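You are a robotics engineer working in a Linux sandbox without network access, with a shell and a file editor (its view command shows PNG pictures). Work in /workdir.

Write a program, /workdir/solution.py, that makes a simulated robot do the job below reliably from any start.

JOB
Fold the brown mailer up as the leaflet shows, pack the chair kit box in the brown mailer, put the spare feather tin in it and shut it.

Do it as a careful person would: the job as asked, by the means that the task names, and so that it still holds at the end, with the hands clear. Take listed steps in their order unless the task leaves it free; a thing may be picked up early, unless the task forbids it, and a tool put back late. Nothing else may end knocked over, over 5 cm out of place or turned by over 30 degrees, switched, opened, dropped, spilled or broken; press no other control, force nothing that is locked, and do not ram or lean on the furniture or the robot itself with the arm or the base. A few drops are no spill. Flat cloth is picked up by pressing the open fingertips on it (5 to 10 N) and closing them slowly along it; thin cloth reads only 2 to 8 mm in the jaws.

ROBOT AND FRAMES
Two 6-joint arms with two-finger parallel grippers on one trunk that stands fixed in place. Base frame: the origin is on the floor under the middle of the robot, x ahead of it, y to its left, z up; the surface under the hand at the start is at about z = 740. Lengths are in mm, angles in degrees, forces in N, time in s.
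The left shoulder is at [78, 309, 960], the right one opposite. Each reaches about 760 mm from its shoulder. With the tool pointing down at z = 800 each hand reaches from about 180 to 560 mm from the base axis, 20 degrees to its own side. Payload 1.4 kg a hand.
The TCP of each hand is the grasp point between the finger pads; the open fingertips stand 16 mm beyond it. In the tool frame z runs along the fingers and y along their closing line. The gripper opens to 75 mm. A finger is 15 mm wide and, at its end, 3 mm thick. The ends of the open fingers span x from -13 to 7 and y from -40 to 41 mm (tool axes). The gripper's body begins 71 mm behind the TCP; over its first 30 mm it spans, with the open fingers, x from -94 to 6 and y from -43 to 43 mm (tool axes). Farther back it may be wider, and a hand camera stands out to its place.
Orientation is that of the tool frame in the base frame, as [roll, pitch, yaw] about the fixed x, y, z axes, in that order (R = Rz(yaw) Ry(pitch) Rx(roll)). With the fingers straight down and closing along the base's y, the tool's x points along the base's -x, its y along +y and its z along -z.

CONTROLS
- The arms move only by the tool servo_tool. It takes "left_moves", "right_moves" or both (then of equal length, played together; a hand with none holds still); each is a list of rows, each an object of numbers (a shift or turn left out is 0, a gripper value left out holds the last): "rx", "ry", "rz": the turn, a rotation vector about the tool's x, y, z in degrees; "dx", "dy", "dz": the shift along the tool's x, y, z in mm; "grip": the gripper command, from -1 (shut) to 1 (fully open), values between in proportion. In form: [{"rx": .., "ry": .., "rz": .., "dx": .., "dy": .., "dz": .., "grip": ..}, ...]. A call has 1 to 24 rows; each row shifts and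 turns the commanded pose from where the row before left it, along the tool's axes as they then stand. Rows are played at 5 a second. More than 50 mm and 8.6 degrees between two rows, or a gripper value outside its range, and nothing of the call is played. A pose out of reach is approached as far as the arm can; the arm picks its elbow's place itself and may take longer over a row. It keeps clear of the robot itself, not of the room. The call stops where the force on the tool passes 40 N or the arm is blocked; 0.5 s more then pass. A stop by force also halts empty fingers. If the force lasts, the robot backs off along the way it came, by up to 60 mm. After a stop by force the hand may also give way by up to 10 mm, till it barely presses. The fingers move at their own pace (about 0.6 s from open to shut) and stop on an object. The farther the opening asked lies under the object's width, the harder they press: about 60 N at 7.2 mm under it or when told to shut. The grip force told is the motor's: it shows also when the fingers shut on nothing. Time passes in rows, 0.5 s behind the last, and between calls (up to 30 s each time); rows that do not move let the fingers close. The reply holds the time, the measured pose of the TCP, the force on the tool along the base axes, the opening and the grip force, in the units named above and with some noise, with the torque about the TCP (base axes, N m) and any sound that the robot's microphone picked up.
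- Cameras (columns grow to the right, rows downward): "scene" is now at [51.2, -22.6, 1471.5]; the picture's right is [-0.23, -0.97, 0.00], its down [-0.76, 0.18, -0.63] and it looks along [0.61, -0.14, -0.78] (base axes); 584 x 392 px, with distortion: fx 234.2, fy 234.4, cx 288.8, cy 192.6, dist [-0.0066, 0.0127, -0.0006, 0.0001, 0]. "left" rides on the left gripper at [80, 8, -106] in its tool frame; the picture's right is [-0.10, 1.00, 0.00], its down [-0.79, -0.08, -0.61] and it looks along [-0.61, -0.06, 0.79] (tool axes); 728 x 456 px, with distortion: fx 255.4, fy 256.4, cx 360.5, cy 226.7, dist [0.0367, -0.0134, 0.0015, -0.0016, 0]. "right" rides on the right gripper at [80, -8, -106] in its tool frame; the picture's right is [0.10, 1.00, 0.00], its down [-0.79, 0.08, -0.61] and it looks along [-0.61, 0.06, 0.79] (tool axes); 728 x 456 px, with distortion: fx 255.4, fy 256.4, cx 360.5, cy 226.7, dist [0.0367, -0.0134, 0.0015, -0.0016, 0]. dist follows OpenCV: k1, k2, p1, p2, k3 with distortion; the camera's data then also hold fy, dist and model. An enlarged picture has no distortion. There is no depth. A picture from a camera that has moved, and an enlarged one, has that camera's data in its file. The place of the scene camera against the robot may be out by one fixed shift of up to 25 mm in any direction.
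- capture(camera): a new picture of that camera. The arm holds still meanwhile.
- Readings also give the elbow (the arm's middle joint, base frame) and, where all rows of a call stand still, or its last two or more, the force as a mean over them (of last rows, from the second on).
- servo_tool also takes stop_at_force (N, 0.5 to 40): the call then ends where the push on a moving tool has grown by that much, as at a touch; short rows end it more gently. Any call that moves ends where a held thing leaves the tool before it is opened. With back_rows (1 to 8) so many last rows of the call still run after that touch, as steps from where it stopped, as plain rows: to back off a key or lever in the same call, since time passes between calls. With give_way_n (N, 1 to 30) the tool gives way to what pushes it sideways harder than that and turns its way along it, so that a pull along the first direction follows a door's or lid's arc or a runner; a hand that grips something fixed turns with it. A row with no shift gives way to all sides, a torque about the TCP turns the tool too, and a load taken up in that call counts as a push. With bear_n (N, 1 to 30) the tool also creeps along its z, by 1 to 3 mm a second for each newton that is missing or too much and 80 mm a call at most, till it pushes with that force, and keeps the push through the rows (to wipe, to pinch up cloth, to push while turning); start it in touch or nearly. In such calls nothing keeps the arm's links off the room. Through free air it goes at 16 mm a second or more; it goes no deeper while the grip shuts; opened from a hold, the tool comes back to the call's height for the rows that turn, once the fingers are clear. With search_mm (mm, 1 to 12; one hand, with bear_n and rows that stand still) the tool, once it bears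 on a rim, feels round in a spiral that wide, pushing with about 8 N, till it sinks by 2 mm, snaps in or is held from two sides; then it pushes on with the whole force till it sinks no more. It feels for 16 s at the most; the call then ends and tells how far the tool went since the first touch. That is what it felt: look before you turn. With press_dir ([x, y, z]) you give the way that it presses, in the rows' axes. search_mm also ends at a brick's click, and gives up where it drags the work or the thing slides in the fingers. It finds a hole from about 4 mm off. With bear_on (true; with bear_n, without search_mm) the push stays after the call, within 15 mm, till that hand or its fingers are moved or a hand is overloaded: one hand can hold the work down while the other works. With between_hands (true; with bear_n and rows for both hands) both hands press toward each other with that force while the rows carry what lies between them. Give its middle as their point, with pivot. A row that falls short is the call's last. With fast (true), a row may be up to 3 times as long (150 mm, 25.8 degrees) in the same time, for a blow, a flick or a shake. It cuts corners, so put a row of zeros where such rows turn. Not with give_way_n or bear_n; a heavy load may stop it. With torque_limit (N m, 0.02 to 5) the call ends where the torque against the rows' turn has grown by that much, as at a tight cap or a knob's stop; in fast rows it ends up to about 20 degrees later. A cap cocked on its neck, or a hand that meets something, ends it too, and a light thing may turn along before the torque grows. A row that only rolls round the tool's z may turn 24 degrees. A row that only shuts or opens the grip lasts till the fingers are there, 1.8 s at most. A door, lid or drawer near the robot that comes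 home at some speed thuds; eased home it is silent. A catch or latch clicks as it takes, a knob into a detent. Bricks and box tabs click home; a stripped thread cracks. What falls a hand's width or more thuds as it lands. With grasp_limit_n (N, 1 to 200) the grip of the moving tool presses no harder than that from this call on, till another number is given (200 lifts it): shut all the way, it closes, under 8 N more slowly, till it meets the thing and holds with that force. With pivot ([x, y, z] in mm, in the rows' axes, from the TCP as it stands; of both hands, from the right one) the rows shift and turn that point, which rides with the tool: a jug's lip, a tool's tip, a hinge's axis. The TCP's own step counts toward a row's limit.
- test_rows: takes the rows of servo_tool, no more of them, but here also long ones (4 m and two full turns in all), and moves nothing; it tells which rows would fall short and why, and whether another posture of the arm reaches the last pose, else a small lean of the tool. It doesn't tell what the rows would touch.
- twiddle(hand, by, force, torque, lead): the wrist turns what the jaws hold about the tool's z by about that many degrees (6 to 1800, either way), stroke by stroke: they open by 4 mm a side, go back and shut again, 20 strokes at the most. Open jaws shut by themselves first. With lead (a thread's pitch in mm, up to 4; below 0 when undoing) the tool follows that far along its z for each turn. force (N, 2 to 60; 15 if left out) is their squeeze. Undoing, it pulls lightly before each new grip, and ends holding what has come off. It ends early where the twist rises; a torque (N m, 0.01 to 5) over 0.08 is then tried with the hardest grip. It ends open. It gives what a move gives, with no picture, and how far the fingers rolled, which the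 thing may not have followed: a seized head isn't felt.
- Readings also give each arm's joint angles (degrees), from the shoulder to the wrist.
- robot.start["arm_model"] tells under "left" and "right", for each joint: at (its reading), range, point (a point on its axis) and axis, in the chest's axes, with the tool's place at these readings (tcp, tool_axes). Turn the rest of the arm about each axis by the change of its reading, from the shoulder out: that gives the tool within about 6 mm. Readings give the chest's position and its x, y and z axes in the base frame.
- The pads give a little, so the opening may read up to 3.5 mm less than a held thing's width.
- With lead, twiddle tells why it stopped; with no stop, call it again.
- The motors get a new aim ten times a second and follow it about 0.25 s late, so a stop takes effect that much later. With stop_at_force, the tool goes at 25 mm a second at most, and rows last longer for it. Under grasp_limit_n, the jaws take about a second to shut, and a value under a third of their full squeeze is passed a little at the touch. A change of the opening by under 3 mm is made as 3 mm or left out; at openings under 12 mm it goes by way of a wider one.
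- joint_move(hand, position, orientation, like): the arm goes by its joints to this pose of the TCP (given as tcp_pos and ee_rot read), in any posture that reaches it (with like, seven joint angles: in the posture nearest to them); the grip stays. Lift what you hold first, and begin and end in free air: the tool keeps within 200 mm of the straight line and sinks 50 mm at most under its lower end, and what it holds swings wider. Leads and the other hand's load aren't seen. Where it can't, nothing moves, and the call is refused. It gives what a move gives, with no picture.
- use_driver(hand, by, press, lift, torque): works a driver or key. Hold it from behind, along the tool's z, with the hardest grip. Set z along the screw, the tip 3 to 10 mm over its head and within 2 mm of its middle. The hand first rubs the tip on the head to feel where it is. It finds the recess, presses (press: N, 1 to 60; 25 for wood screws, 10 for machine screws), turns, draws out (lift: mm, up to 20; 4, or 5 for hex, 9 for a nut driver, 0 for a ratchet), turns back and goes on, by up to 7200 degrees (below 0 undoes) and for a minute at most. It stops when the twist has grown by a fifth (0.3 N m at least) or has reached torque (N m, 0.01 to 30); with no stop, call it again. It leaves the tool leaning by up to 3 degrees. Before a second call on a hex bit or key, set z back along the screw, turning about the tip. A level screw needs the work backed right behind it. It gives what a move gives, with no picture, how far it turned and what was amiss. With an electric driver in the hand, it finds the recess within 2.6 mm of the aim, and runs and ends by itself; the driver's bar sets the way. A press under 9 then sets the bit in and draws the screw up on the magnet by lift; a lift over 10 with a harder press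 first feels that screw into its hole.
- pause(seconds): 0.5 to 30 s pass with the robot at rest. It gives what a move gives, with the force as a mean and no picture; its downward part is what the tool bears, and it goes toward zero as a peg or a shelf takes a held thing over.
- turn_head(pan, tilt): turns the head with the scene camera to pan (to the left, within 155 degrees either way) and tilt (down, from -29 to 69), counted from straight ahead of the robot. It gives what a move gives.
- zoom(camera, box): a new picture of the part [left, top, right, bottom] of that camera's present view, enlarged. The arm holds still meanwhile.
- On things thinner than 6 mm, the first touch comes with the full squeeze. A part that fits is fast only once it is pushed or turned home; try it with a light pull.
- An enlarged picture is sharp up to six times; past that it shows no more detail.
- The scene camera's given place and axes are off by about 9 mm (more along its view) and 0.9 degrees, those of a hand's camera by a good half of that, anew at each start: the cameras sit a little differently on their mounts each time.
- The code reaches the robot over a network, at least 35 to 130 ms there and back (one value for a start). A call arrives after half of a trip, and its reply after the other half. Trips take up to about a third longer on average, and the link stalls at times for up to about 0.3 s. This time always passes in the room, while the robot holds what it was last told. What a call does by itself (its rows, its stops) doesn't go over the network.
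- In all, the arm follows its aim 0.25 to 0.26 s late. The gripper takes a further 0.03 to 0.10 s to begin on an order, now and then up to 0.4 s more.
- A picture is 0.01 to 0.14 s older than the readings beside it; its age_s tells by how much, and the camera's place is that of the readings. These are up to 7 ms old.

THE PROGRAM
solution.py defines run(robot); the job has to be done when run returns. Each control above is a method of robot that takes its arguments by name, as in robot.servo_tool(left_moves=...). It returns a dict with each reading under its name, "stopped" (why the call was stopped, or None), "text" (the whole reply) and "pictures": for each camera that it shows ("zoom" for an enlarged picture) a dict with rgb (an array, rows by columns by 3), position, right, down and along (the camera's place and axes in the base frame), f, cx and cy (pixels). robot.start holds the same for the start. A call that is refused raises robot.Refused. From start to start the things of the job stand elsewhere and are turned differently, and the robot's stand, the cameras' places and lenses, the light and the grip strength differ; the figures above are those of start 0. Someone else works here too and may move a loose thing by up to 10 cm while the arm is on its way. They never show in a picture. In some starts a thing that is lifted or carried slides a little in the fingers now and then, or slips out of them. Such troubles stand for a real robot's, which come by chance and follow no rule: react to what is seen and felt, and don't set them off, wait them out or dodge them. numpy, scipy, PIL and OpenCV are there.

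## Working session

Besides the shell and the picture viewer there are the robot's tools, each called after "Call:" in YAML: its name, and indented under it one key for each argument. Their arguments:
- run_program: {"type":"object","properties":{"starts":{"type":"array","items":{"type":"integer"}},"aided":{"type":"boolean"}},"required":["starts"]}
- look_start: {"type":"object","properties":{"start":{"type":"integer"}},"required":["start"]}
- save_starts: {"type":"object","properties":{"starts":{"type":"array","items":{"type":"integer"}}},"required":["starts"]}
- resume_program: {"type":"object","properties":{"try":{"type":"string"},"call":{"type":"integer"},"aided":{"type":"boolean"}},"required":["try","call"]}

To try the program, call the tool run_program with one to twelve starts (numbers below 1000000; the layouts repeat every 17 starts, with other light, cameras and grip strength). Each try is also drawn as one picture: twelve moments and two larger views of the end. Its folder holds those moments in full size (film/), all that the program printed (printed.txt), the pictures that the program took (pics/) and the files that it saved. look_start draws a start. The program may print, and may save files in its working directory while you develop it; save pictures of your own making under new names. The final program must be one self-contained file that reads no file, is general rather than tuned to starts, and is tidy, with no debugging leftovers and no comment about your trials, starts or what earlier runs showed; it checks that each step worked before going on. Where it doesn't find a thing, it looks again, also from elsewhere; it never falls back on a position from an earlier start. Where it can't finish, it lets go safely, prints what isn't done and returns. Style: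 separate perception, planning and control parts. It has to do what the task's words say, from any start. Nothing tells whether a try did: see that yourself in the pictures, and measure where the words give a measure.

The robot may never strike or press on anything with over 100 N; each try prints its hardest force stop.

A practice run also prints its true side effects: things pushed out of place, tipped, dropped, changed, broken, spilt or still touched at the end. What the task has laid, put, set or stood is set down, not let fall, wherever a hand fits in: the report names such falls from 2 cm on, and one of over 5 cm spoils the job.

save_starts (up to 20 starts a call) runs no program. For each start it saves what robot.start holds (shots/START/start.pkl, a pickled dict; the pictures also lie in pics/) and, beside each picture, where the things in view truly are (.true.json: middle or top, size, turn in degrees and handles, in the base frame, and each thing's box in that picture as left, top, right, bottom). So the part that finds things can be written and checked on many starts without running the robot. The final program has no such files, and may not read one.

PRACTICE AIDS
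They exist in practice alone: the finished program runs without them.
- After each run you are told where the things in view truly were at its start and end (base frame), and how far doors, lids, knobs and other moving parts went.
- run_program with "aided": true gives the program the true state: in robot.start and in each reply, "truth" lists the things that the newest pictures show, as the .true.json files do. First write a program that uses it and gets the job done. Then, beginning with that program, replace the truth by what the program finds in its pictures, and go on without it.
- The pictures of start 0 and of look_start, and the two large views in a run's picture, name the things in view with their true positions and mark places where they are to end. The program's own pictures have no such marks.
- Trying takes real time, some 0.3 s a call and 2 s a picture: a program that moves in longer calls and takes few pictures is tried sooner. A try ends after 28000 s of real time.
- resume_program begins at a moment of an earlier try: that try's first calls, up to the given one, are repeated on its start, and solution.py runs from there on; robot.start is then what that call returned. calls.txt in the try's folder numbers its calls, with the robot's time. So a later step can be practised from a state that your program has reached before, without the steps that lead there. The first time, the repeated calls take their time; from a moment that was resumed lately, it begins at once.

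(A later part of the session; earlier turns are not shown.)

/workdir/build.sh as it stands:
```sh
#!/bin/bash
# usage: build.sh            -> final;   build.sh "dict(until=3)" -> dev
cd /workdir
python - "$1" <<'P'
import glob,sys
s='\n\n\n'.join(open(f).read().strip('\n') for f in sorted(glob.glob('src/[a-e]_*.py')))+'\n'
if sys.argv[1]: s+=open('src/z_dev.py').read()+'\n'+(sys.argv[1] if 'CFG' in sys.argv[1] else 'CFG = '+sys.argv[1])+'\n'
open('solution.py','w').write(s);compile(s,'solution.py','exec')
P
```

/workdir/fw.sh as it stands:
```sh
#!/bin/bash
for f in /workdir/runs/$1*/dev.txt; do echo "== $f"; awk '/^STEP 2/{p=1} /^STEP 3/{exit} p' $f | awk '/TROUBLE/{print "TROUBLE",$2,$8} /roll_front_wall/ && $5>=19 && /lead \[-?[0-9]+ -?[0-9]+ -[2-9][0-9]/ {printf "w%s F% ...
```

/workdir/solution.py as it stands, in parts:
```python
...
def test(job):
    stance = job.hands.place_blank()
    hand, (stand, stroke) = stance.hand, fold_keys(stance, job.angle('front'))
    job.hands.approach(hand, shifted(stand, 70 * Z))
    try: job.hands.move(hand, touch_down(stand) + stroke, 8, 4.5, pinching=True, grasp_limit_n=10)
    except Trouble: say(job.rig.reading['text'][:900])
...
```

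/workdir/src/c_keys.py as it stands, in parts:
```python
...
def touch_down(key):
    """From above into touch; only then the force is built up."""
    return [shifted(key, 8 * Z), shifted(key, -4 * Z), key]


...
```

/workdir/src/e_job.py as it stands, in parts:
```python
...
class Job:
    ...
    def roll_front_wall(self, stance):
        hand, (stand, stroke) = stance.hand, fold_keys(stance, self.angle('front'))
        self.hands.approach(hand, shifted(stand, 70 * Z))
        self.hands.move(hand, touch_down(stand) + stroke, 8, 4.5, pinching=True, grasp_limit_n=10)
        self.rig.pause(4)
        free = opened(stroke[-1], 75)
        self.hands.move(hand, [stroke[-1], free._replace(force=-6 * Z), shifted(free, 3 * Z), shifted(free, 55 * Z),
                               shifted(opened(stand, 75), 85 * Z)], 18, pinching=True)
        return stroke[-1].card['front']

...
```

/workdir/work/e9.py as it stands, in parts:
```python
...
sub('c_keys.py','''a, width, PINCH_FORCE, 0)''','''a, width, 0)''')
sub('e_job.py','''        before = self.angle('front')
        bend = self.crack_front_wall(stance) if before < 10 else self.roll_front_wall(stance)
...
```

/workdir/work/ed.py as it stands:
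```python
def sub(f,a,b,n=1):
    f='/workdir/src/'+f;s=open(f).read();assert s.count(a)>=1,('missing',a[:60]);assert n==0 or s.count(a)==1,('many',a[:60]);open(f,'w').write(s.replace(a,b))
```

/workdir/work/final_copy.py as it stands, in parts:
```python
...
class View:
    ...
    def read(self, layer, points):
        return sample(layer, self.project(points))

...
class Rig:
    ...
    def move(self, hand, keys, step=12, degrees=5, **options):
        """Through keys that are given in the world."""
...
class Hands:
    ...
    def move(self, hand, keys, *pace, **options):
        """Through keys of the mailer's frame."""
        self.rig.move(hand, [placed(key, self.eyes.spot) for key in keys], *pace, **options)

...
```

Call:
resume_program:
  try: "129_start154"
  call: 80

```text
start 154: the program ran to its end; ended at 135 s after 3 calls; force stops 1, the hardest at 40 N; side effects: mailer front is still touched; picture: runs/132_start154/film.png
truly, at the start (base frame, mm): brown mailer middle [457.0, -191.0, 741.0], turned -156.0 degrees; chair kit box middle [481.0, 236.0, 751.0], turned 123.0 degrees; brown mailer inside top [458.0, -195.0, 743.0], turned -156.0 degrees; spare feather tin middle [430.0, 114.0, 749.0], turned -138.0 degrees; brown mailer right outer wall middle [332.0, -247.0, 741.0], turned to -0.0 degrees (shut 90.0, open 0.0); brown mailer right wall top middle [300.0, -261.0, 741.0], turned to -0.0 degrees (shut 90.0, open 0.0); brown mailer right front ear middle [311.0, -166.0, 741.0], turned to -0.0 degrees (shut 90.0, open 0.0); brown mailer right back ear middle [378.0, -317.0, 741.0], turned to 0.0 degrees (shut 90.0, open 0.0); brown mailer right inner wall middle [268.0, -276.0, 741.0], turned to -0.0 degrees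 (shut 90.0, open 0.0); brown mailer front wall middle [422.0, -115.0, 741.0], turned to 0.0 degrees (shut 90.0, open 0.0); brown mailer back wall middle [491.0, -268.0, 741.0], turned to -0.0 degrees (shut 90.0, open 0.0); brown mailer right lid wing middle [419.0, -390.0, 741.0], turned to 0.0 degrees (shut 90.0, open 0.0); brown mailer lid middle [525.0, -343.0, 741.0], turned to -0.0 degrees (shut 90.0, open 0.0); brown mailer left front ear middle [535.0, -66.0, 741.0], turned to -0.0 degrees (shut 90.0, open 0.0); brown mailer left outer wall middle [581.0, -135.0, 741.0], turned to -0.0 degrees (shut 90.0, open 0.0); brown mailer left back ear middle [602.0, -216.0, 741.0], turned to 0.0 degrees (shut 90.0, open 0.0)
truly, at the end (base frame, mm): brown mailer middle [457.0, -194.0, 742.0], turned -156.0 degrees; chair kit box middle [481.0, 236.0, 751.0], turned 123.0 degrees; spare feather tin middle [430.0, 114.0, 749.0], turned -138.0 degrees; brown mailer front wall middle [426.0, -123.0, 762.0], turned to 36.0 degrees (shut 90.0, open 0.0); brown mailer right front ear middle [314.0, -174.0, 761.0], turned to 0.0 degrees (shut 90.0, open 0.0); brown mailer right outer wall middle [333.0, -249.0, 742.0], turned to 0.1 degrees (shut 90.0, open 0.0); brown mailer right wall top middle [300.0, -264.0, 742.0], turned to -0.0 degrees (shut 90.0, open 0.0); brown mailer right inner wall middle [268.0, -278.0, 742.0], turned to -0.0 degrees (shut 90.0, open 0.0); brown mailer right back ear middle [379.0, -319.0, 742.0], turned to 0.0 degrees (shut 90.0, open 0.0); brown mailer back wall middle [492.0, -271.0, 741.0], turned to 0.7 degrees (shut 90.0, open 0.0); brown mailer left front ear middle [538.0, -74.0, 761.0], turned to 0.0 degrees (shut 90.0, open 0.0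); brown mailer left outer wall middle [582.0, -139.0, 742.0], turned to 0.0 degrees (shut 90.0, open 0.0); brown mailer left back ear middle [603.0, -219.0, 742.0], turned to 0.1 degrees (shut 90.0, open 0.0); brown mailer left wall top middle [614.0, -124.0, 742.0], turned to -0.0 degrees (shut 90.0, open 0.0); brown mailer right lid wing middle [419.0, -393.0, 742.0], turned to 0.0 degrees (shut 90.0, open 0.0); brown mailer lid middle [525.0, -346.0, 742.0], turned to 0.0 degrees (shut 90.0, open 0.0)
truly, parts that move: brown mailer right outer wall turns from 90 (shut) to 0 (open) degrees: -0 at the start, -0 to 0.1 on the way, 0.1 at the end; brown mailer right wall top turns from 90 (shut) to 0 (open) degrees: -0 at the start, -0 to -0 on the way, -0 at the end; brown mailer right front ear turns from 90 (shut) to 0 (open) degrees: -0 at the start, -0 to -0 on the way, 0 at the end; brown mailer right back ear turns from 90 (shut) to 0 (open) degrees: 0 at the start, 0 to 0 on the way, 0 at the end; brown mailer right inner wall turns from 90 (shut) to 0 (open) degrees: -0 at the start, -0 to -0 on the way, -0 at the end; brown mailer front wall turns from 90 (shut) to 0 (open) degrees: 0 at the start, 0 to 36.6 on the way, 36 at the end; brown mailer back wall turns from 90 (shut) to 0 (open) degrees: -0 at the start, -0 to 0.8 on the way, 0.7 at the end; brown mailer right lid wing turns from 90 (shut) to 0 (open) degrees: 0 at the start, 0 to 0 on the way, 0 at the end
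```

```bash
cd /workdir; cat runs/132_start154/dev.txt | cut -c1-400
```

```text
 stance 80 right -60 0 0 43
  81 approach r 1 tip [-80 -61 74] lead [1 1 1] 0.5 F [-1 -0 -1] w 75.0
 look 82 0.61:137 [455 -190 -66] fr26
 >> 83 stopped in row 21 (right hand): the force on the tool passed its limit at 40 N (the readings are from after the stop); the commanded pose is now the measured one
  83 test r 24 tip [-77 -59 17] lead [0 0 0] 0.0 F [1 2 -0] w 59.3
time_s: 134.4
left_tcp_pos: [214.5, 519.7, 1001.3]
left_ee_rot: [-180.0, -0.1, -125.1]
left_force: [0.5, -0.9, -0.4]
left_ft_torque: [0.02, -0.01, -0.01]
left_width: 75.0
left_gripper_force: 0.0
left_joint angles: [-54.9, 9.0, 0.0, 90.0, 81.0, 90.0, 0.0]
left_elbow: [95.0, 350.2, 1221.1]
right_tcp_pos: [370.9, -149.6, 774.2]
right_ee_rot: [158.3, -2.8, -158.4]
right_force: [1.8, 0.1, -0.1]
right_ft_torque: [-0.03, 0.03, 0.02]
right_width: 59.3
right_gripper_force: 1.0
right_joint angles: [16.3, 43.5, 0.0, 97.1, 44.3, 68.6, -5.7]
right_elbow: [254.0, -243.1, 1151.0]
right joints allow a turn about the tool's z of: [130.0, -110.0]
chest position: [0.1, -0.0, 960.1]
chest axes: [[1.0, 0.0, 0.0], [0.0, 1.0, 0.0], [0.0, 0.0, 1.0]]
head pan, tilt: [-0.1, 59.9]
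stops so far: 1, the hardest at 40 N
stopped in row 21 (right hand): the force on the tool passed its limit at 40 N (the readings are f
```

```bash
cd /workdir; sed -i 's/try: job.hands.move(hand, touch_down(stand) + stroke, 8, 4.5, pinching=True, grasp_limit_n=10)/job.hands.move(hand, touch_down(stand), 8, grasp_limit_n=10)\n    try: job.hands.move(hand, [stand] + stroke, 5, 2.25, pinching=True, grasp_limit_n=10)/; s/\[:900\]/[-900:][:0]/' work/cfg1.txt; ./build.sh "$(cat work/cfg1.txt)"
```

```text
(no output)
```

Call:
resume_program:
  try: "129_start154"
  call: 80

```text
start 154: the program ran to its end; ended at 138 s after 4 calls; force stops 0; side effects: mailer is still touched; mailer front is still touched; picture: runs/133_start154/film.png
truly, at the start (base frame, mm): brown mailer middle [457.0, -191.0, 741.0], turned -156.0 degrees; chair kit box middle [481.0, 236.0, 751.0], turned 123.0 degrees; brown mailer inside top [458.0, -195.0, 743.0], turned -156.0 degrees; spare feather tin middle [430.0, 114.0, 749.0], turned -138.0 degrees; brown mailer right outer wall middle [332.0, -247.0, 741.0], turned to -0.0 degrees (shut 90.0, open 0.0); brown mailer right wall top middle [300.0, -261.0, 741.0], turned to -0.0 degrees (shut 90.0, open 0.0); brown mailer right front ear middle [311.0, -166.0, 741.0], turned to -0.0 degrees (shut 90.0, open 0.0); brown mailer right back ear middle [378.0, -317.0, 741.0], turned to 0.0 degrees (shut 90.0, open 0.0); brown mailer right inner wall middle [268.0, -276.0, 741.0], turned to -0.0 degrees (shut 90.0, open 0.0); brown mailer front wall middle [422.0, -115.0, 741.0], turned to 0.0 degrees (shut 90.0, open 0.0); brown mailer back wall middle [491.0, -268.0, 741.0], turned to -0.0 degrees (shut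 90.0, open 0.0); brown mailer right lid wing middle [419.0, -390.0, 741.0], turned to 0.0 degrees (shut 90.0, open 0.0); brown mailer lid middle [525.0, -343.0, 741.0], turned to -0.0 degrees (shut 90.0, open 0.0); brown mailer left front ear middle [535.0, -66.0, 741.0], turned to -0.0 degrees (shut 90.0, open 0.0); brown mailer left outer wall middle [581.0, -135.0, 741.0], turned to -0.0 degrees (shut 90.0, open 0.0); brown mailer left back ear middle [602.0, -216.0, 741.0], turned to 0.0 degrees (shut 90.0, open 0.0)
truly, at the end (base frame, mm): brown mailer middle [457.0, -192.0, 741.0], turned -156.0 degrees; chair kit box middle [481.0, 236.0, 751.0], turned 123.0 degrees; spare feather tin middle [430.0, 114.0, 749.0], turned -138.0 degrees; brown mailer front wall middle [431.0, -134.0, 771.0], turned to 67.8 degrees (shut 90.0, open 0.0); brown mailer right front ear middle [320.0, -185.0, 770.0], turned to 0.0 degrees (shut 90.0, open 0.0); brown mailer right outer wall middle [333.0, -248.0, 742.0], turned to 0.9 degrees (shut 90.0, open 0.0); brown mailer right wall top middle [300.0, -263.0, 743.0], turned to -0.1 degrees (shut 90.0, open 0.0); brown mailer right back ear middle [379.0, -318.0, 742.0], turned to 0.0 degrees (shut 90.0, open 0.0); brown mailer back wall middle [492.0, -269.0, 742.0], turned to -0.0 degrees (shut 90.0, open 0.0); brown mailer right inner wall middle [269.0, -277.0, 743.0], turned to -0.0 degrees (shut 90.0, open 0.0); brown mailer left front ear middle [543.0, -85.0, 770.0], turned to 0.0 degrees (shut 90.0, open 0.0); brown mailer left outer wall middle [581.0, -137.0, 742.0], turned to 0.1 degrees (shut 90.0, open 0.0); brown mailer left back ear middle [603.0, -218.0, 742.0], turned to 0.1 degrees (shut 90.0, open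 0.0); brown mailer right lid wing middle [420.0, -391.0, 742.0], turned to 0.0 degrees (shut 90.0, open 0.0); brown mailer lid middle [525.0, -344.0, 742.0], turned to -0.0 degrees (shut 90.0, open 0.0); brown mailer left wall top middle [614.0, -122.0, 742.0], turned to -0.0 degrees (shut 90.0, open 0.0)
truly, parts that move: brown mailer right outer wall turns from 90 (shut) to 0 (open) degrees: -0 at the start, -0 to 0.9 on the way, 0.9 at the end; brown mailer right wall top turns from 90 (shut) to 0 (open) degrees: -0 at the start, -0.1 to -0 on the way, -0.1 at the end; brown mailer right front ear turns from 90 (shut) to 0 (open) degrees: -0 at the start, -0 to -0 on the way, 0 at the end; brown mailer right back ear turns from 90 (shut) to 0 (open) degrees: 0 at the start, 0 to 0 on the way, 0 at the end; brown mailer right inner wall turns from 90 (shut) to 0 (open) degrees: -0 at the start, -0 to -0 on the way, -0 at the end; brown mailer front wall turns from 90 (shut) to 0 (open) degrees: 0 at the start, 0 to 67.8 on the way, 67.8 at the end; brown mailer back wall turns from 90 (shut) to 0 (open) degrees: -0 at the start, -0 to -0 on the way, -0 at the end; brown mailer right lid wing turns from 90 (shut) to 0 (open) degrees: 0 at the start, 0 to 0 on the way, 0 at the end
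```

```bash
cd /workdir; cat runs/133_start154/dev.txt | cut -c1-400
```

```text
 stance 80 right -60 0 0 43
  81 approach r 1 tip [-80 -61 74] lead [2 1 1] 0.4 F [-1 3 -3] w 75.0
 look 82 0.61:137 [455 -190 -66] fr26
  83 test r 12 tip [-80 -60 3] lead [-2 -21 -33] 4.0 F [-0 3 17] w 75.0
  84 test r 22 tip [-66 -60 22] lead [25 -11 -54] 8.7 F [-2 -3 18] w 57.0
```

```bash
cd /workdir/work; cat > e1.py <<'E'
exec(open('ed.py').read())
sub('e_job.py',"""        self.hands.move(hand, touch_down(stand) + stroke, 8, 4.5, pinching=True, grasp_limit_n=10)
""","""        self.hands.move(hand, touch_down(stand), 8, grasp_limit_n=10)
        self.hands.move(hand, [stand] + stroke, 5, 2.25, pinching=True)
""")
E
python e1.py; cd ..; ./build.sh "dict(until=3)"
```

```text
(no output)
```

Call:
run_program:
  starts: [153,154,158,159,172,175,176,179]
  aided: true

```text
start 153: the program ran to its end; ended at 271 s after 140 calls; force stops 0; side effects: none; picture: runs/134_start153/film.png
truly, at the start (base frame, mm): brown mailer middle [408.0, -193.0, 741.0], turned -100.0 degrees; chair kit box middle [512.0, 184.0, 751.0], turned -18.0 degrees; brown mailer inside top [412.0, -193.0, 743.0], turned -100.0 degrees; spare feather tin middle [347.0, 88.0, 749.0], turned -21.0 degrees; brown mailer front wall middle [326.0, -178.0, 741.0], turned to 0.0 degrees (shut 90.0, open 0.0); brown mailer left front ear middle [349.0, -58.0, 741.0], turned to -0.0 degrees (shut 90.0, open 0.0); brown mailer right front ear middle [306.0, -299.0, 741.0], turned to -0.0 degrees (shut 90.0, open 0.0); brown mailer left outer wall middle [433.0, -59.0, 741.0], turned to -0.0 degrees (shut 90.0, open 0.0); brown mailer back wall middle [491.0, -208.0, 741.0],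 turned to -0.0 degrees (shut 90.0, open 0.0); brown mailer right outer wall middle [384.0, -327.0, 741.0], turned to -0.0 degrees (shut 90.0, open 0.0); brown mailer left wall top middle [439.0, -24.0, 741.0], turned to -0.0 degrees (shut 90.0, open 0.0); brown mailer left back ear middle [511.0, -87.0, 741.0], turned to 0.0 degrees (shut 90.0, open 0.0); brown mailer right wall top middle [378.0, -362.0, 741.0], turned to -0.0 degrees (shut 90.0, open 0.0); brown mailer right back ear middle [468.0, -328.0, 741.0], turned to 0.0 degrees (shut 90.0, open 0.0); brown mailer left inner wall middle [445.0, 11.0, 741.0], turned to -0.0 degrees (shut 90.0, open 0.0); brown mailer right inner wall middle [372.0, -396.0, 741.0], turned to -0.0 degrees (shut 90.0, open 0.0)
truly, at the end (base frame, mm): brown mailer middle [432.0, -221.0, 742.0], turned -85.0 degrees; chair kit box middle [512.0, 184.0, 751.0], turned -18.0 degrees; brown mailer inside top [436.0, -220.0, 743.0], turned -85.0 degrees; spare feather tin middle [361.0, 256.0, 749.0], turned -20.0 degrees; brown mailer right front ear middle [382.0, -348.0, 772.0], turned to -0.2 degrees (shut 90.0, open 0.0); brown mailer right inner wall middle [449.0, -427.0, 742.0], turned to 0.3 degrees (shut 90.0, open 0.0); brown mailer right wall top middle [446.0, -392.0, 742.0], turned to 0.2 degrees (shut 90.0, open 0.0); brown mailer right outer wall middle [443.0, -356.0, 742.0], turned to 0.0 degrees (shut 90.0, open 0.0); brown mailer front wall middle [372.0, -226.0, 773.0], turned to 75.0 degrees (shut 90.0, open 0.0); brown mailer right back ear middle [524.0, -336.0, 742.0], turned to 0.9 degrees (shut 90.0, open 0.0)
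truly, parts that move: brown mailer front wall turns from 90 (shut) to 0 (open) degrees: 0 at the start, 0 to 127.6 on the way, 75 at the end; brown mailer left front ear turns from 90 (shut) to 0 (open) degrees: -0 at the start, -0 to -0 on the way, 0 at the end; brown mailer right front ear turns from 90 (shut) to 0 (open) degrees: -0 at the start, -0.2 to -0 on the way, -0.2 at the end; brown mailer left outer wall turns from 90 (shut) to 0 (open) degrees: -0 at the start, -0 to 0.2 on the way, -0 at the end; brown mailer back wall turns from 90 (shut) to 0 (open) degrees: -0 at the start, -0 to 3.2 on the way, 2.5 at the end; brown mailer right outer wall turns from 90 (shut) to 0 (open) degrees: -0 at the start, -0 to 0.6 on the way, 0 at the end; brown mailer left wall top turns from 90 (shut) to 0 (open) degrees: -0 at the start, -0 to -0 on the way, -0 at the end; brown mailer left back ear turns from 90 (shut) to 0 (open) degrees: 0 at the start, 0 to 0 on the way, 0 at the end
0 1 2 2 2 2 Trouble in the step "fold the front wall up": the right hand was stopped: stopped in row 8 (right hand): the held thing left the tool; the commanded pose is now the measured one
GAVE UP until

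start 154: the program ran to its end; ended at 179 s after 97 calls; force stops 0; side effects: none; picture: runs/134_start154/film.png
truly, at the start (base frame, mm): brown mailer middle [457.0, -191.0, 741.0], turned -156.0 degrees; chair kit box middle [481.0, 236.0, 751.0], turned 123.0 degrees; brown mailer inside top [458.0, -195.0, 743.0], turned -156.0 degrees; spare feather tin middle [430.0, 114.0, 749.0], turned -138.0 degrees; brown mailer right outer wall middle [332.0, -247.0, 741.0], turned to -0.0 degrees (shut 90.0, open 0.0); brown mailer right wall top middle [300.0, -261.0, 741.0], turned to -0.0 degrees (shut 90.0, open 0.0); brown mailer right front ear middle [311.0, -166.0, 741.0], turned to -0.0 degrees (shut 90.0, open 0.0); brown mailer right back ear middle [378.0, -317.0, 741.0], turned to 0.0 degrees (shut 90.0, open 0.0); brown mailer right inner wall middle [268.0, -276.0, 741.0], turned to -0.0 degrees (shut 90.0, open 0.0); brown mailer front wall middle [422.0, -115.0, 741.0], turned to 0.0 degrees (shut 90.0, open 0.0); brown mailer back wall middle [491.0, -268.0, 741.0], turned to -0.0 degrees (shut 90.0, open 0.0); brown mailer right lid wing middle [419.0, -390.0, 741.0], turned to 0.0 degrees (shut 90.0, open 0.0); brown mailer lid middle [525.0, -343.0, 741.0], turned to -0.0 degrees (shut 90.0, open 0.0); brown mailer left front ear middle [535.0, -66.0, 741.0], turned to -0.0 degrees (shut 90.0, open 0.0); brown mailer left outer wall middle [581.0, -135.0, 741.0], turned to -0.0 degrees (shut 90.0, open 0.0); brown mailer left back ear middle [602.0, -216.0, 741.0], turned to 0.0 degrees (shut 90.0, open 0.0)
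truly, at the end (base frame, mm): brown mailer middle [457.0, -194.0, 742.0], turned -156.0 degrees; chair kit box middle [481.0, 236.0, 751.0], turned 123.0 degrees; brown mailer inside top [459.0, -197.0, 743.0], turned -156.0 degrees; spare feather tin middle [430.0, 114.0, 749.0], turned -138.0 degrees; brown mailer right lid wing middle [420.0, -393.0, 742.0], turned to 0.0 degrees (shut 90.0, open 0.0); brown mailer right inner wall middle [269.0, -278.0, 742.0], turned to -0.0 degrees (shut 90.0, open 0.0); brown mailer right back ear middle [379.0, -319.0, 742.0], turned to 0.2 degrees (shut 90.0, open 0.0); brown mailer right wall top middle [300.0, -264.0, 742.0], turned to -0.0 degrees (shut 90.0, open 0.0); brown mailer right outer wall middle [333.0, -249.0, 742.0], turned to 0.1 degrees (shut 90.0, open 0.0); brown mailer right front ear middle [322.0, -191.0, 772.0], turned to -1.3 degrees (shut 90.0, open 0.0); brown mailer lid middle [525.0, -345.0, 741.0], turned to 0.0 degrees (shut 90.0, open 0.0); brown mailer tuck flap middle [558.0, -417.0, 742.0], turned to 0.0 degrees (shut 90.0, open 0.0)
truly, parts that move: brown mailer right outer wall turns from 90 (shut) to 0 (open) degrees: -0 at the start, -0 to 0.3 on the way, 0.1 at the end; brown mailer right wall top turns from 90 (shut) to 0 (open) degrees: -0 at the start, -0 to -0 on the way, -0 at the end; brown mailer right front ear turns from 90 (shut) to 0 (open) degrees: -0 at the start, -2.5 to -0 on the way, -1.3 at the end; brown mailer right back ear turns from 90 (shut) to 0 (open) degrees: 0 at the start, 0 to 0.2 on the way, 0.2 at the end; brown mailer right inner wall turns from 90 (shut) to 0 (open) degrees: -0 at the start, -0 to -0 on the way, -0 at the end; brown mailer front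 wall turns from 90 (shut) to 0 (open) degrees: 0 at the start, 0 to 136.5 on the way, 79.4 at the end; brown mailer back wall turns from 90 (shut) to 0 (open) degrees: -0 at the start, -0.1 to 0.1 on the way, -0 at the end; brown mailer right lid wing turns from 90 (shut) to 0 (open) degrees: 0 at the start, 0 to 0 on the way, 0 at the end
0 1 2 2 2 GAVE UP until

start 158: the program ran to its end; ended at 229 s after 113 calls; force stops 0; side effects: none; picture: runs/134_start158/film.png
truly, at the start (base frame, mm): brown mailer middle [333.0, -86.0, 741.0], turned -104.0 degrees; chair kit box middle [415.0, 236.0, 751.0], turned 153.0 degrees; brown mailer inside top [337.0, -87.0, 743.0], turned -104.0 degrees; spare feather tin middle [224.0, 109.0, 749.0], turned 67.0 degrees; brown mailer left inner wall middle [384.0, 114.0, 741.0], turned to -0.0 degrees (shut 90.0, open 0.0); brown mailer left wall top middle [375.0, 80.0, 741.0], turned to -0.0 degrees (shut 90.0, open 0.0); brown mailer left outer wall middle [366.0, 46.0, 741.0], turned to -0.0 degrees (shut 90.0, open 0.0); brown mailer left front ear middle [283.0, 53.0, 741.0], turned to -0.0 degrees (shut 90.0, open 0.0); brown mailer right outer wall middle [300.0, -218.0, 741.0], turned to -0.0 degrees (shut 90.0, open 0.0); brown mailer front wall middle [252.0, -66.0, 741.0], turned to 0.0 degrees (shut 90.0, open 0.0); brown mailer right front ear middle [223.0, -185.0, 741.0], turned to -0.0 degrees (shut 90.0, open 0.0); brown mailer back wall middle [415.0, -107.0, 741.0], turned to -0.0 degrees (shut 90.0, open 0.0); brown mailer right back ear middle [383.0, -225.0, 741.0], turned to 0.0 degrees (shut 90.0, open 0.0); brown mailer right wall top middle [291.0, -253.0, 741.0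], turned to -0.0 degrees (shut 90.0, open 0.0); brown mailer left back ear middle [443.0, 12.0, 741.0], turned to 0.0 degrees (shut 90.0, open 0.0); brown mailer right inner wall middle [282.0, -287.0, 741.0], turned to -0.0 degrees (shut 90.0, open 0.0)
truly, at the end (base frame, mm): brown mailer middle [354.0, -109.0, 742.0], turned -104.0 degrees; chair kit box middle [415.0, 236.0, 751.0], turned 153.0 degrees; brown mailer inside top [358.0, -110.0, 743.0], turned -104.0 degrees; spare feather tin middle [224.0, 109.0, 749.0], turned 67.0 degrees; brown mailer right inner wall middle [305.0, -310.0, 742.0], turned to 0.0 degrees (shut 90.0, open 0.0); brown mailer right wall top middle [313.0, -276.0, 742.0], turned to 0.0 degrees (shut 90.0, open 0.0); brown mailer right front ear middle [269.0, -214.0, 772.0], turned to -1.2 degrees (shut 90.0, open 0.0); brown mailer right outer wall middle [322.0, -241.0, 742.0], turned to 0.0 degrees (shut 90.0, open 0.0); brown mailer right back ear middle [405.0, -248.0, 742.0], turned to 0.2 degrees (shut 90.0, open 0.0); brown mailer right lid wing middle [488.0, -262.0, 742.0], turned to 0.1 degrees (shut 90.0, open 0.0); mailer leaflet middle [597.0, 348.0, 873.0], turned -90.0 degrees
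truly, parts that move: brown mailer left inner wall turns from 90 (shut) to 0 (open) degrees: -0 at the start, -0 to -0 on the way, -0 at the end; brown mailer left wall top turns from 90 (shut) to 0 (open) degrees: -0 at the start, -0 to -0 on the way, -0 at the end; brown mailer left outer wall turns from 90 (shut) to 0 (open) degrees: -0 at the start, -0 to 0.4 on the way, 0 at the end; brown mailer left front ear turns from 90 (shut) to 0 (open) degrees: -0 at the start, -2.8 to -0 on the way, -1.2 at the end; brown mailer right outer wall turns from 90 (shut) to 0 (open) degrees: -0 at the start, -0 to 0.3 on the way, 0 at the end; brown mailer front wall turns from 90 (shut) to 0 (open) degrees: 0 at the start, 0 to 136.7 on the way, 78.8 at the end; brown mailer right front ear turns from 90 (shut) to 0 (open) degrees: -0 at the start, -2.8 to -0 on the way, -1.2 at the end; brown mailer back wall turns from 90 (shut) to 0 (open) degrees: -0 at the start, -0.1 to 0.1 on the way, -0 at the end
0 1 2 2 2 2 GAVE UP until

start 159: the program ran to its end; ended at 310 s after 144 calls; force stops 0; side effects: none; picture: runs/134_start159/film.png
truly, at the start (base frame, mm): brown mailer middle [439.0, -318.0, 741.0], turned -112.0 degrees; chair kit box middle [381.0, 185.0, 751.0], turned 158.0 degrees; brown mailer inside top [442.0, -320.0, 743.0], turned -112.0 degrees; spare feather tin middle [475.0, -39.0, 749.0], turned -115.0 degrees; brown mailer right inner wall middle [361.0, -510.0, 741.0], turned to -0.0 degrees (shut 90.0, open 0.0); brown mailer right wall top middle [374.0, -478.0, 741.0], turned to -0.0 degrees (shut 90.0, open 0.0); brown mailer right front ear middle [316.0, -401.0, 741.0], turned to -0.0 degrees (shut 90.0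, open 0.0); brown mailer right outer wall middle [388.0, -444.0, 741.0], turned to -0.0 degrees (shut 90.0, open 0.0); brown mailer right back ear middle [469.0, -463.0, 741.0], turned to 0.0 degrees (shut 90.0, open 0.0); brown mailer right lid wing middle [549.0, -488.0, 741.0], turned to 0.0 degrees (shut 90.0, open 0.0); brown mailer front wall middle [361.0, -287.0, 741.0], turned to 0.0 degrees (shut 90.0, open 0.0); brown mailer back wall middle [517.0, -350.0, 741.0], turned to -0.0 degrees (shut 90.0, open 0.0)
truly, at the end (base frame, mm): brown mailer middle [348.0, -258.0, 742.0], turned -115.0 degrees; chair kit box middle [448.0, 301.0, 751.0], turned 157.0 degrees; brown mailer inside top [352.0, -260.0, 743.0], turned -115.0 degrees; spare feather tin middle [475.0, 201.0, 749.0], turned -114.0 degrees; brown mailer right inner wall middle [262.0, -446.0, 742.0], turned to -0.1 degrees (shut 90.0, open 0.0); brown mailer right wall top middle [276.0, -414.0, 742.0], turned to -0.1 degrees (shut 90.0, open 0.0); brown mailer right front ear middle [244.0, -345.0, 772.0], turned to -0.0 degrees (shut 90.0, open 0.0); brown mailer right outer wall middle [291.0, -382.0, 742.0], turned to 0.1 degrees (shut 90.0, open 0.0); brown mailer right back ear middle [372.0, -404.0, 742.0], turned to 0.0 degrees (shut 90.0, open 0.0); brown mailer right lid wing middle [451.0, -433.0, 742.0], turned to 0.1 degrees (shut 90.0, open 0.0); brown mailer front wall middle [295.0, -234.0, 773.0], turned to 76.8 degrees (shut 90.0, open 0.0); brown mailer back wall middle [425.0, -293.0, 742.0], turned to -0.0 degrees (shut 90.0, open 0.0); brown mailer lid middle [499.0, -328.0, 741.0], turned to 0.0 degrees (shut 90.0, open 0.0)
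truly, parts that move: brown mailer right inner wall turns from 90 (shut) to 0 (open) degrees: -0 at the start, -0.1 to -0 on the way, -0.1 at the end; brown mailer right wall top turns from 90 (shut) to 0 (open) degrees: -0 at the start, -0.1 to -0 on the way, -0.1 at the end; brown mailer right front ear turns from 90 (shut) to 0 (open) degrees: -0 at the start, -0 to 0.1 on the way, -0 at the end; brown mailer right outer wall turns from 90 (shut) to 0 (open) degrees: -0 at the start, -0 to 0.8 on the way, 0.1 at the end; brown mailer right back ear turns from 90 (shut) to 0 (open) degrees: 0 at the start, 0 to 0 on the way, 0 at the end; brown mailer right lid wing turns from 90 (shut) to 0 (open) degrees: 0 at the start, 0 to 0.1 on the way, 0.1 at the end; brown mailer front wall turns from 90 (shut) to 0 (open) degrees: 0 at the start, 0 to 132.9 on the way, 76.8 at the end; brown mailer back wall turns from 90 (shut) to 0 (open) degrees: -0 at the start, -0.1 to -0 on the way, -0 at the end
0 1 2 2 2 2 2 GAVE UP until

start 172: the program ran to its end; ended at 234 s after 119 calls; force stops 1, the hardest at 40 N; side effects: none; picture: runs/134_start172/film.png
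truly, at the start (base frame, mm): brown mailer middle [306.0, -139.0, 741.0], turned -99.0 degrees; chair kit box middle [374.0, 238.0, 751.0], turned 49.0 degrees; brown mailer inside top [310.0, -140.0, 743.0], turned -99.0 degrees; spare feather tin middle [234.0, 107.0, 749.0], turned 80.0 degrees; brown mailer left inner wall middle [338.0, 65.0, 741.0], turned to 0.0 degrees (shut 90.0, open 0.0); brown mailer back wall middle [389.0, -152.0, 741.0], turned to -0.0 degrees (shut 90.0, open 0.0); brown mailer right back ear middle [369.0, -273.0, 742.0], turned to 0.0 degrees (shut 90.0, open 0.0); brown mailer left wall top middle [332.0, 31.0, 741.0], turned to 0.0 degrees (shut 90.0, open 0.0); brown mailer right outer wall middle [285.0, -273.0, 741.0], turned to -0.0 degrees (shut 90.0, open 0.0); brown mailer left outer wall middle [327.0, -5.0, 741.0], turned to 0.0 degrees (shut 90.0, open 0.0); brown mailer right wall top middle [280.0, -309.0, 741.0], turned to 0.0 degrees (shut 90.0, open 0.0); brown mailer left front ear middle [243.0, -5.0, 741.0], turned to -0.0 degrees (shut 90.0, open 0.0); brown mailer lid middle [471.0, -165.0, 741.0], turned to -0.0 degrees (shut 90.0, open 0.0); brown mailer right lid wing middle [452.0, -279.0, 741.0], turned to 0.0 degrees (shut 90.0, open 0.0); brown mailer front wall middle [223.0, -126.0, 741.0], turned to -0.0 degrees (shut 90.0, open 0.0); brown mailer right front ear middle [206.0, -247.0, 742.0], turned to 0.0 degrees (shut 90.0, open 0.0)
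truly, at the end (base frame, mm): brown mailer middle [351.0, -181.0, 742.0], turned -99.0 degrees; chair kit box middle [374.0, 238.0, 751.0], turned 49.0 degrees; brown mailer inside top [355.0, -182.0, 743.0], turned -99.0 degrees; spare feather tin middle [234.0, 107.0, 749.0], turned 80.0 degrees; brown mailer right inner wall middle [318.0, -386.0, 742.0], turned to -0.1 degrees (shut 90.0, open 0.0); brown mailer right wall top middle [324.0, -351.0, 742.0], turned to -0.2 degrees (shut 90.0, open 0.0); brown mailer right front ear middle [272.0, -293.0, 771.0], turned to 0.0 degrees (shut 90.0, open 0.0); brown mailer right outer wall middle [330.0, -316.0, 742.0], turned to 0.2 degrees (shut 90.0, open 0.0); brown mailer right back ear middle [413.0, -316.0, 742.0], turned to 0.2 degrees (shut 90.0, open 0.0); brown mailer front wall middle [291.0, -172.0, 772.0], turned to 72.5 degrees (shut 90.0, open 0.0); brown mailer right lid wing middle [497.0, -322.0, 742.0], turned to 0.1 degrees (shut 90.0, open 0.0)
truly, parts that move: brown mailer left inner wall turns from 90 (shut) to 0 (open) degrees: 0 at the start, -0.1 to 0 on the way, -0.1 at the end; brown mailer back wall turns from 90 (shut) to 0 (open) degrees: -0 at the start, -0.1 to 2.3 on the way, -0 at the end; brown mailer right back ear turns from 90 (shut) to 0 (open) degrees: 0 at the start, 0 to 0.2 on the way, 0.2 at the end; brown mailer left wall top turns from 90 (shut) to 0 (open) degrees: 0 at the start, -0.1 to 0 on the way, -0.1 at the end; brown mailer right outer wall turns from 90 (shut) to 0 (open) degrees: -0 at the start, -0 to 0.2 on the way, 0.2 at the end; brown mailer left outer wall turns from 90 (shut) to 0 (open) degrees: 0 at the start, 0 to 0.6 on the way, 0.3 at the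 end; brown mailer right wall top turns from 90 (shut) to 0 (open) degrees: 0 at the start, -0.2 to 0 on the way, -0.2 at the end; brown mailer left front ear turns from 90 (shut) to 0 (open) degrees: -0 at the start, -0 to 0.2 on the way, 0.2 at the end
0 1 2 2 2 Trouble in the step "fold the front wall up": the right hand was stopped: stopped in row 20 (right hand): the force on the tool passed its limit at 40 N (the readings are from after the stop); the commanded pose is now the measured one
2 GAVE UP until

start 175: the program ran to its end; ended at 217 s after 108 calls; force stops 0; side effects: none; picture: runs/134_start175/film.png
truly, at the start (base frame, mm): brown mailer middle [333.0, -86.0, 741.0], turned -104.0 degrees; chair kit box middle [415.0, 236.0, 751.0], turned 153.0 degrees; brown mailer inside top [337.0, -87.0, 743.0], turned -104.0 degrees; spare feather tin middle [224.0, 109.0, 749.0], turned 68.0 degrees; brown mailer front wall middle [252.0, -66.0, 741.0], turned to 0.0 degrees (shut 90.0, open 0.0); brown mailer left inner wall middle [384.0, 114.0, 741.0], turned to -0.0 degrees (shut 90.0, open 0.0); brown mailer left wall top middle [375.0, 81.0, 741.0], turned to -0.0 degrees (shut 90.0, open 0.0); brown mailer right front ear middle [223.0, -185.0, 741.0], turned to -0.0 degrees (shut 90.0, open 0.0); brown mailer right outer wall middle [300.0, -218.0, 741.0], turned to -0.0 degrees (shut 90.0, open 0.0); brown mailer left outer wall middle [366.0, 46.0, 741.0], turned to -0.0 degrees (shut 90.0, open 0.0); brown mailer left front ear middle [283.0, 53.0, 741.0], turned to -0.0 degrees (shut 90.0, open 0.0); brown mailer back wall middle [415.0, -107.0, 741.0], turned to -0.0 degrees (shut 90.0, open 0.0); brown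 mailer right wall top middle [291.0, -253.0, 741.0], turned to -0.0 degrees (shut 90.0, open 0.0); brown mailer right back ear middle [383.0, -225.0, 741.0], turned to 0.0 degrees (shut 90.0, open 0.0); brown mailer right inner wall middle [282.0, -287.0, 741.0], turned to -0.0 degrees (shut 90.0, open 0.0); brown mailer left back ear middle [443.0, 13.0, 741.0], turned to 0.0 degrees (shut 90.0, open 0.0)
truly, at the end (base frame, mm): brown mailer middle [359.0, -113.0, 742.0], turned -104.0 degrees; chair kit box middle [415.0, 236.0, 751.0], turned 153.0 degrees; brown mailer inside top [362.0, -114.0, 743.0], turned -104.0 degrees; spare feather tin middle [224.0, 109.0, 749.0], turned 68.0 degrees; brown mailer right inner wall middle [307.0, -313.0, 742.0], turned to 0.0 degrees (shut 90.0, open 0.0); brown mailer right wall top middle [316.0, -279.0, 742.0], turned to -0.0 degrees (shut 90.0, open 0.0); brown mailer right front ear middle [272.0, -217.0, 772.0], turned to -1.0 degrees (shut 90.0, open 0.0); brown mailer right outer wall middle [325.0, -245.0, 742.0], turned to 0.0 degrees (shut 90.0, open 0.0); brown mailer right back ear middle [408.0, -252.0, 742.0], turned to 0.0 degrees (shut 90.0, open 0.0); brown mailer right lid wing middle [490.0, -266.0, 742.0], turned to 0.1 degrees (shut 90.0, open 0.0); mailer leaflet middle [597.0, 348.0, 873.0], turned -90.0 degrees
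truly, parts that move: brown mailer front wall turns from 90 (shut) to 0 (open) degrees: 0 at the start, 0 to 137.7 on the way, 79.8 at the end; brown mailer left inner wall turns from 90 (shut) to 0 (open) degrees: -0 at the start, -0.1 to -0 on the way, -0.1 at the end; brown mailer left wall top turns from 90 (shut) to 0 (open) degrees: -0 at the start, -0.1 to -0 on the way, -0 at the end; brown mailer right front ear turns from 90 (shut) to 0 (open) degrees: -0 at the start, -4 to -0 on the way, -1 at the end; brown mailer right outer wall turns from 90 (shut) to 0 (open) degrees: -0 at the start, -0 to 0.2 on the way, 0 at the end; brown mailer left outer wall turns from 90 (shut) to 0 (open) degrees: -0 at the start, -0 to 0.9 on the way, 0 at the end; brown mailer left front ear turns from 90 (shut) to 0 (open) degrees: -0 at the start, -4 to 0.1 on the way, -1 at the end; brown mailer back wall turns from 90 (shut) to 0 (open) degrees: -0 at the start, -0.1 to -0 on the way, -0 at the end
0 1 2 2 2 2 GAVE UP until

start 176: the program ran to its end; ended at 318 s after 146 calls; force stops 1, the hardest at 40 N; side effects: none; picture: runs/134_start176/film.png
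truly, at the start (base frame, mm): brown mailer middle [439.0, -318.0, 741.0], turned -112.0 degrees; chair kit box middle [381.0, 185.0, 751.0], turned 158.0 degrees; brown mailer inside top [442.0, -320.0, 743.0], turned -112.0 degrees; spare feather tin middle [475.0, -39.0, 749.0], turned -115.0 degrees; brown mailer right front ear middle [316.0, -401.0, 741.0], turned to -0.0 degrees (shut 90.0, open 0.0); brown mailer front wall middle [361.0, -287.0, 741.0], turned to 0.0 degrees (shut 90.0, open 0.0); brown mailer right outer wall middle [388.0, -444.0, 741.0], turned to -0.0 degrees (shut 90.0, open 0.0); brown mailer right wall top middle [374.0, -478.0, 741.0], turned to -0.0 degrees (shut 90.0, open 0.0); brown mailer right inner wall middle [361.0, -510.0, 741.0], turned to -0.0 degrees (shut 90.0, open 0.0); brown mailer right back ear middle [469.0, -463.0, 741.0], turned to 0.0 degrees (shut 90.0, open 0.0); brown mailer back wall middle [517.0, -350.0, 741.0], turned to -0.0 degrees (shut 90.0, open 0.0); brown mailer left front ear middle [408.0, -174.0, 741.0], turned to -0.0 degrees (shut 90.0, open 0.0); brown mailer left outer wall middle [489.0, -192.0, 741.0], turned to -0.0 degrees (shut 90.0, open 0.0); brown mailer right lid wing middle [549.0, -488.0, 741.0], turned to 0.0 degrees (shut 90.0, open 0.0); brown mailer left wall top middle [503.0, -159.0, 741.0], turned to -0.0 degrees (shut 90.0, open 0.0); brown mailer left back ear middle [561.0, -235.0, 741.0], turned to 0.0 degrees (shut 90.0, open 0.0)
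truly, at the end (base frame, mm): brown mailer middle [358.0, -255.0, 742.0], turned -116.0 degrees; chair kit box middle [389.0, 322.0, 751.0], turned 158.0 degrees; brown mailer inside top [362.0, -257.0, 743.0], turned -116.0 degrees; spare feather tin middle [473.0, 204.0, 749.0], turned -114.0 degrees; brown mailer right inner wall middle [268.0, -441.0, 742.0], turned to -0.1 degrees (shut 90.0, open 0.0); brown mailer right wall top middle [283.0, -410.0, 742.0], turned to -0.1 degrees (shut 90.0, open 0.0); brown mailer right front ear middle [251.0, -340.0, 772.0], turned to -0.0 degrees (shut 90.0, open 0.0); brown mailer right outer wall middle [299.0, -378.0, 742.0], turned to 0.2 degrees (shut 90.0, open 0.0); brown mailer right back ear middle [379.0, -402.0, 742.0], turned to 0.0 degrees (shut 90.0, open 0.0); brown mailer right lid wing middle [457.0, -432.0, 742.0], turned to 0.2 degrees (shut 90.0, open 0.0); brown mailer front wall middle [305.0, -229.0, 773.0], turned to 75.7 degrees (shut 90.0, open 0.0); brown mailer back wall middle [434.0, -292.0, 742.0], turned to -0.0 degrees (shut 90.0, open 0.0); brown mailer lid middle [508.0, -328.0, 742.0], turned to 0.0 degrees (shut 90.0, open 0.0)
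truly, parts that move: brown mailer right front ear turns from 90 (shut) to 0 (open) degrees: -0 at the start, -0 to -0 on the way, -0 at the end; brown mailer front wall turns from 90 (shut) to 0 (open) degrees: 0 at the start, 0 to 131 on the way, 75.7 at the end; brown mailer right outer wall turns from 90 (shut) to 0 (open) degrees: -0 at the start, -0 to 0.6 on the way, 0.2 at the end; brown mailer right wall top turns from 90 (shut) to 0 (open) degrees: -0 at the start, -0.1 to -0 on the way, -0.1 at the end; brown mailer right inner wall turns from 90 (shut) to 0 (open) degrees: -0 at the start, -0.1 to -0 on the way, -0.1 at the end; brown mailer right back ear turns from 90 (shut) to 0 (open) degrees: 0 at the start, 0 to 0 on the way, 0 at the end; brown mailer back wall turns from 90 (shut) to 0 (open) degrees: -0 at the start, -0 to -0 on the way, -0 at the end; brown mailer left front ear turns from 90 (shut) to 0 (open) degrees: -0 at the start, -0 to -0 on the way, 0 at the end
0 1 2 2 2 Trouble in the step "fold the front wall up": the right hand was stopped: stopped in row 4 (right hand): the force on the tool passed its limit at 40 N (the readings are from after the stop); the commanded pose is now the measured one
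2 2 GAVE UP until

start 179: the program ran to its end; ended at 302 s after 153 calls; force stops 1, the hardest at 40 N; side effects: none; picture: runs/134_start179/film.png
truly, at the start (base frame, mm): brown mailer middle [445.0, -173.0, 741.0], turned -97.0 degrees; chair kit box middle [432.0, 157.0, 751.0], turned 117.0 degrees; brown mailer inside top [449.0, -173.0, 743.0], turned -97.0 degrees; spare feather tin middle [301.0, 21.0, 749.0], turned 55.0 degrees; brown mailer right inner wall middle [419.0, -378.0, 741.0], turned to -0.0 degrees (shut 90.0, open 0.0); brown mailer right front ear middle [348.0, -284.0, 741.0], turned to -0.0 degrees (shut 90.0, open 0.0); brown mailer right wall top middle [423.0, -343.0, 741.0], turned to -0.0 degrees (shut 90.0, open 0.0); brown mailer right outer wall middle [428.0, -308.0, 741.0], turned to -0.0 degrees (shut 90.0, open 0.0); brown mailer right back ear middle [511.0, -305.0, 741.0], turned to 0.0 degrees (shut 90.0, open 0.0); brown mailer front wall middle [362.0, -162.0, 741.0], turned to 0.0 degrees (shut 90.0, open 0.0)
truly, at the end (base frame, mm): brown mailer middle [389.0, -173.0, 742.0], turned -97.0 degrees; chair kit box middle [374.0, 317.0, 751.0], turned 117.0 degrees; brown mailer inside top [393.0, -174.0, 743.0], turned -97.0 degrees; spare feather tin middle [481.0, 194.0, 749.0], turned 55.0 degrees; brown mailer right inner wall middle [363.0, -379.0, 742.0], turned to -0.1 degrees (shut 90.0, open 0.0); brown mailer right front ear middle [314.0, -288.0, 772.0], turned to 0.0 degrees (shut 90.0, open 0.0); brown mailer right wall top middle [367.0, -344.0, 742.0], turned to -0.1 degrees (shut 90.0, open 0.0); brown mailer right outer wall middle [372.0, -308.0, 742.0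], turned to 0.1 degrees (shut 90.0, open 0.0); brown mailer right back ear middle [455.0, -305.0, 742.0], turned to 0.2 degrees (shut 90.0, open 0.0); brown mailer front wall middle [329.0, -166.0, 773.0], turned to 75.2 degrees (shut 90.0, open 0.0)
truly, parts that move: brown mailer right inner wall turns from 90 (shut) to 0 (open) degrees: -0 at the start, -0.1 to -0 on the way, -0.1 at the end; brown mailer right front ear turns from 90 (shut) to 0 (open) degrees: -0 at the start, -0 to 0.2 on the way, 0 at the end; brown mailer right wall top turns from 90 (shut) to 0 (open) degrees: -0 at the start, -0.1 to -0 on the way, -0.1 at the end; brown mailer right outer wall turns from 90 (shut) to 0 (open) degrees: -0 at the start, -0.1 to 0.7 on the way, 0.1 at the end; brown mailer right back ear turns from 90 (shut) to 0 (open) degrees: 0 at the start, 0 to 0.2 on the way, 0.2 at the end; brown mailer front wall turns from 90 (shut) to 0 (open) degrees: 0 at the start, 0 to 129.5 on the way, 75.2 at the end; brown mailer left front ear turns from 90 (shut) to 0 (open) degrees: -0 at the start, -0 to 0.3 on the way, 0.1 at the end; brown mailer left inner wall turns from 90 (shut) to 0 (open) degrees: -0 at the start, -0 to -0 on the way, -0 at the end
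0 1 2 Trouble in the step "fold the front wall up": the right hand was stopped: stopped in row 2 (right hand): the force on the tool passed its limit at 40 N (the readings are from after the stop); the commanded pose is now the measured one
2 2 2 2 GAVE UP until
```

```bash
cd /workdir; ./fw.sh 134 | cut -c1-300
```

```text
== /workdir/runs/134_start153/dev.txt
[410 -191 -10] fr21 | w74.9 F[-2,20] w59.2 F[-2,16] [411 -191 -10] fr30 | w74.6 F[-4,22] w49.3 F[-1,15] [412 -191 -10] fr46 | w74.6 F[-2,24] TROUBLE 128 stopped [399 -157 -10] li0 | [433 -220 5] fr74 |
== /workdir/runs/134_start154/dev.txt
[455 -190 -66] fr26 | w74.8 F[-2,18] w56.8 F[-3,17] [457 -194 -66] fr37 | w74.8 F[-1,18] w2.5 F[-3,17] [456 -194 -66] fr72? |
== /workdir/runs/134_start158/dev.txt
[319 -89 -15] fr23 | w74.9 F[0,17] w59.2 F[-2,17] [338 -108 -15] fr31 | w74.6 F[1,20] w54.2 F[-5,18] [340 -111 -15] fr41 | w74.6 F[-1,19] w2.5 F[2,16] [340 -111 -15] fr76? |
== /workdir/runs/134_start159/dev.txt
[388 -287 -24] fr20 | w59.0 F[-4,15] [390 -287 -24] fr29 | w56.2 F[-4,16] [393 -288 -24] fr36 | w44.7 F[-2,15] [346 -260 -25] fr52 | w6.2 F[-2,11] [347 -260 -25] fr76 |
== /workdir/runs/134_start172/dev.txt
[340 -177 -7] fr21 | w74.8 F[0,18] w58.3 F[-4,17] [343 -178 -7] fr27(30) | w74.8 F[-0,20] TROUBLE 98 stopped [347 -180 -8] fr37 | [347 -180 -8] fr38 | w72.8 F[-0,19] w3.5 F[-5,16] [350 -182 -9] fr71 |
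== /workdir/runs/134_start175/dev.txt
[319 -89 -15] fr22 | w74.9 F[-2,20] w57.8 F[0,16] [339 -111 -15] fr34 | w74.4 F[-1,21] w48.6 F[-2,17] [344 -114 -15] fr48 | w74.6 F[-0,20] w3.8 F[-3,14] [344 -115 -15] fr76? |
== /workdir/runs/134_start176/dev.txt
[385 -283 -25] fr21 | w58.8 F[-4,16] [388 -284 -25] fr31 | TROUBLE 118 stopped [393 -286 -25] fr31 | [393 -286 -25] fr32 | w51.7 F[-1,15] [355 -258 -27] fr39 | w2.2 F[-7,15] [356 -258 -27] fr74 |
== /workdir/runs/134_start179/dev.txt
TROUBLE 96 stopped [387 -172 -7] fr6(0) | [388 -171 -7] fr4? | [388 -172 -7] fr21 | w74.5 F[-3,23] w58.9 F[-3,15] [389 -171 -7] fr30 | w74.9 F[-2,21] w50.2 F[-4,15] [389 -171 -7] fr46 | w74.9 F[-3,21] w3.0 F[-1,15] [393 -171 -6] fr74 |
```

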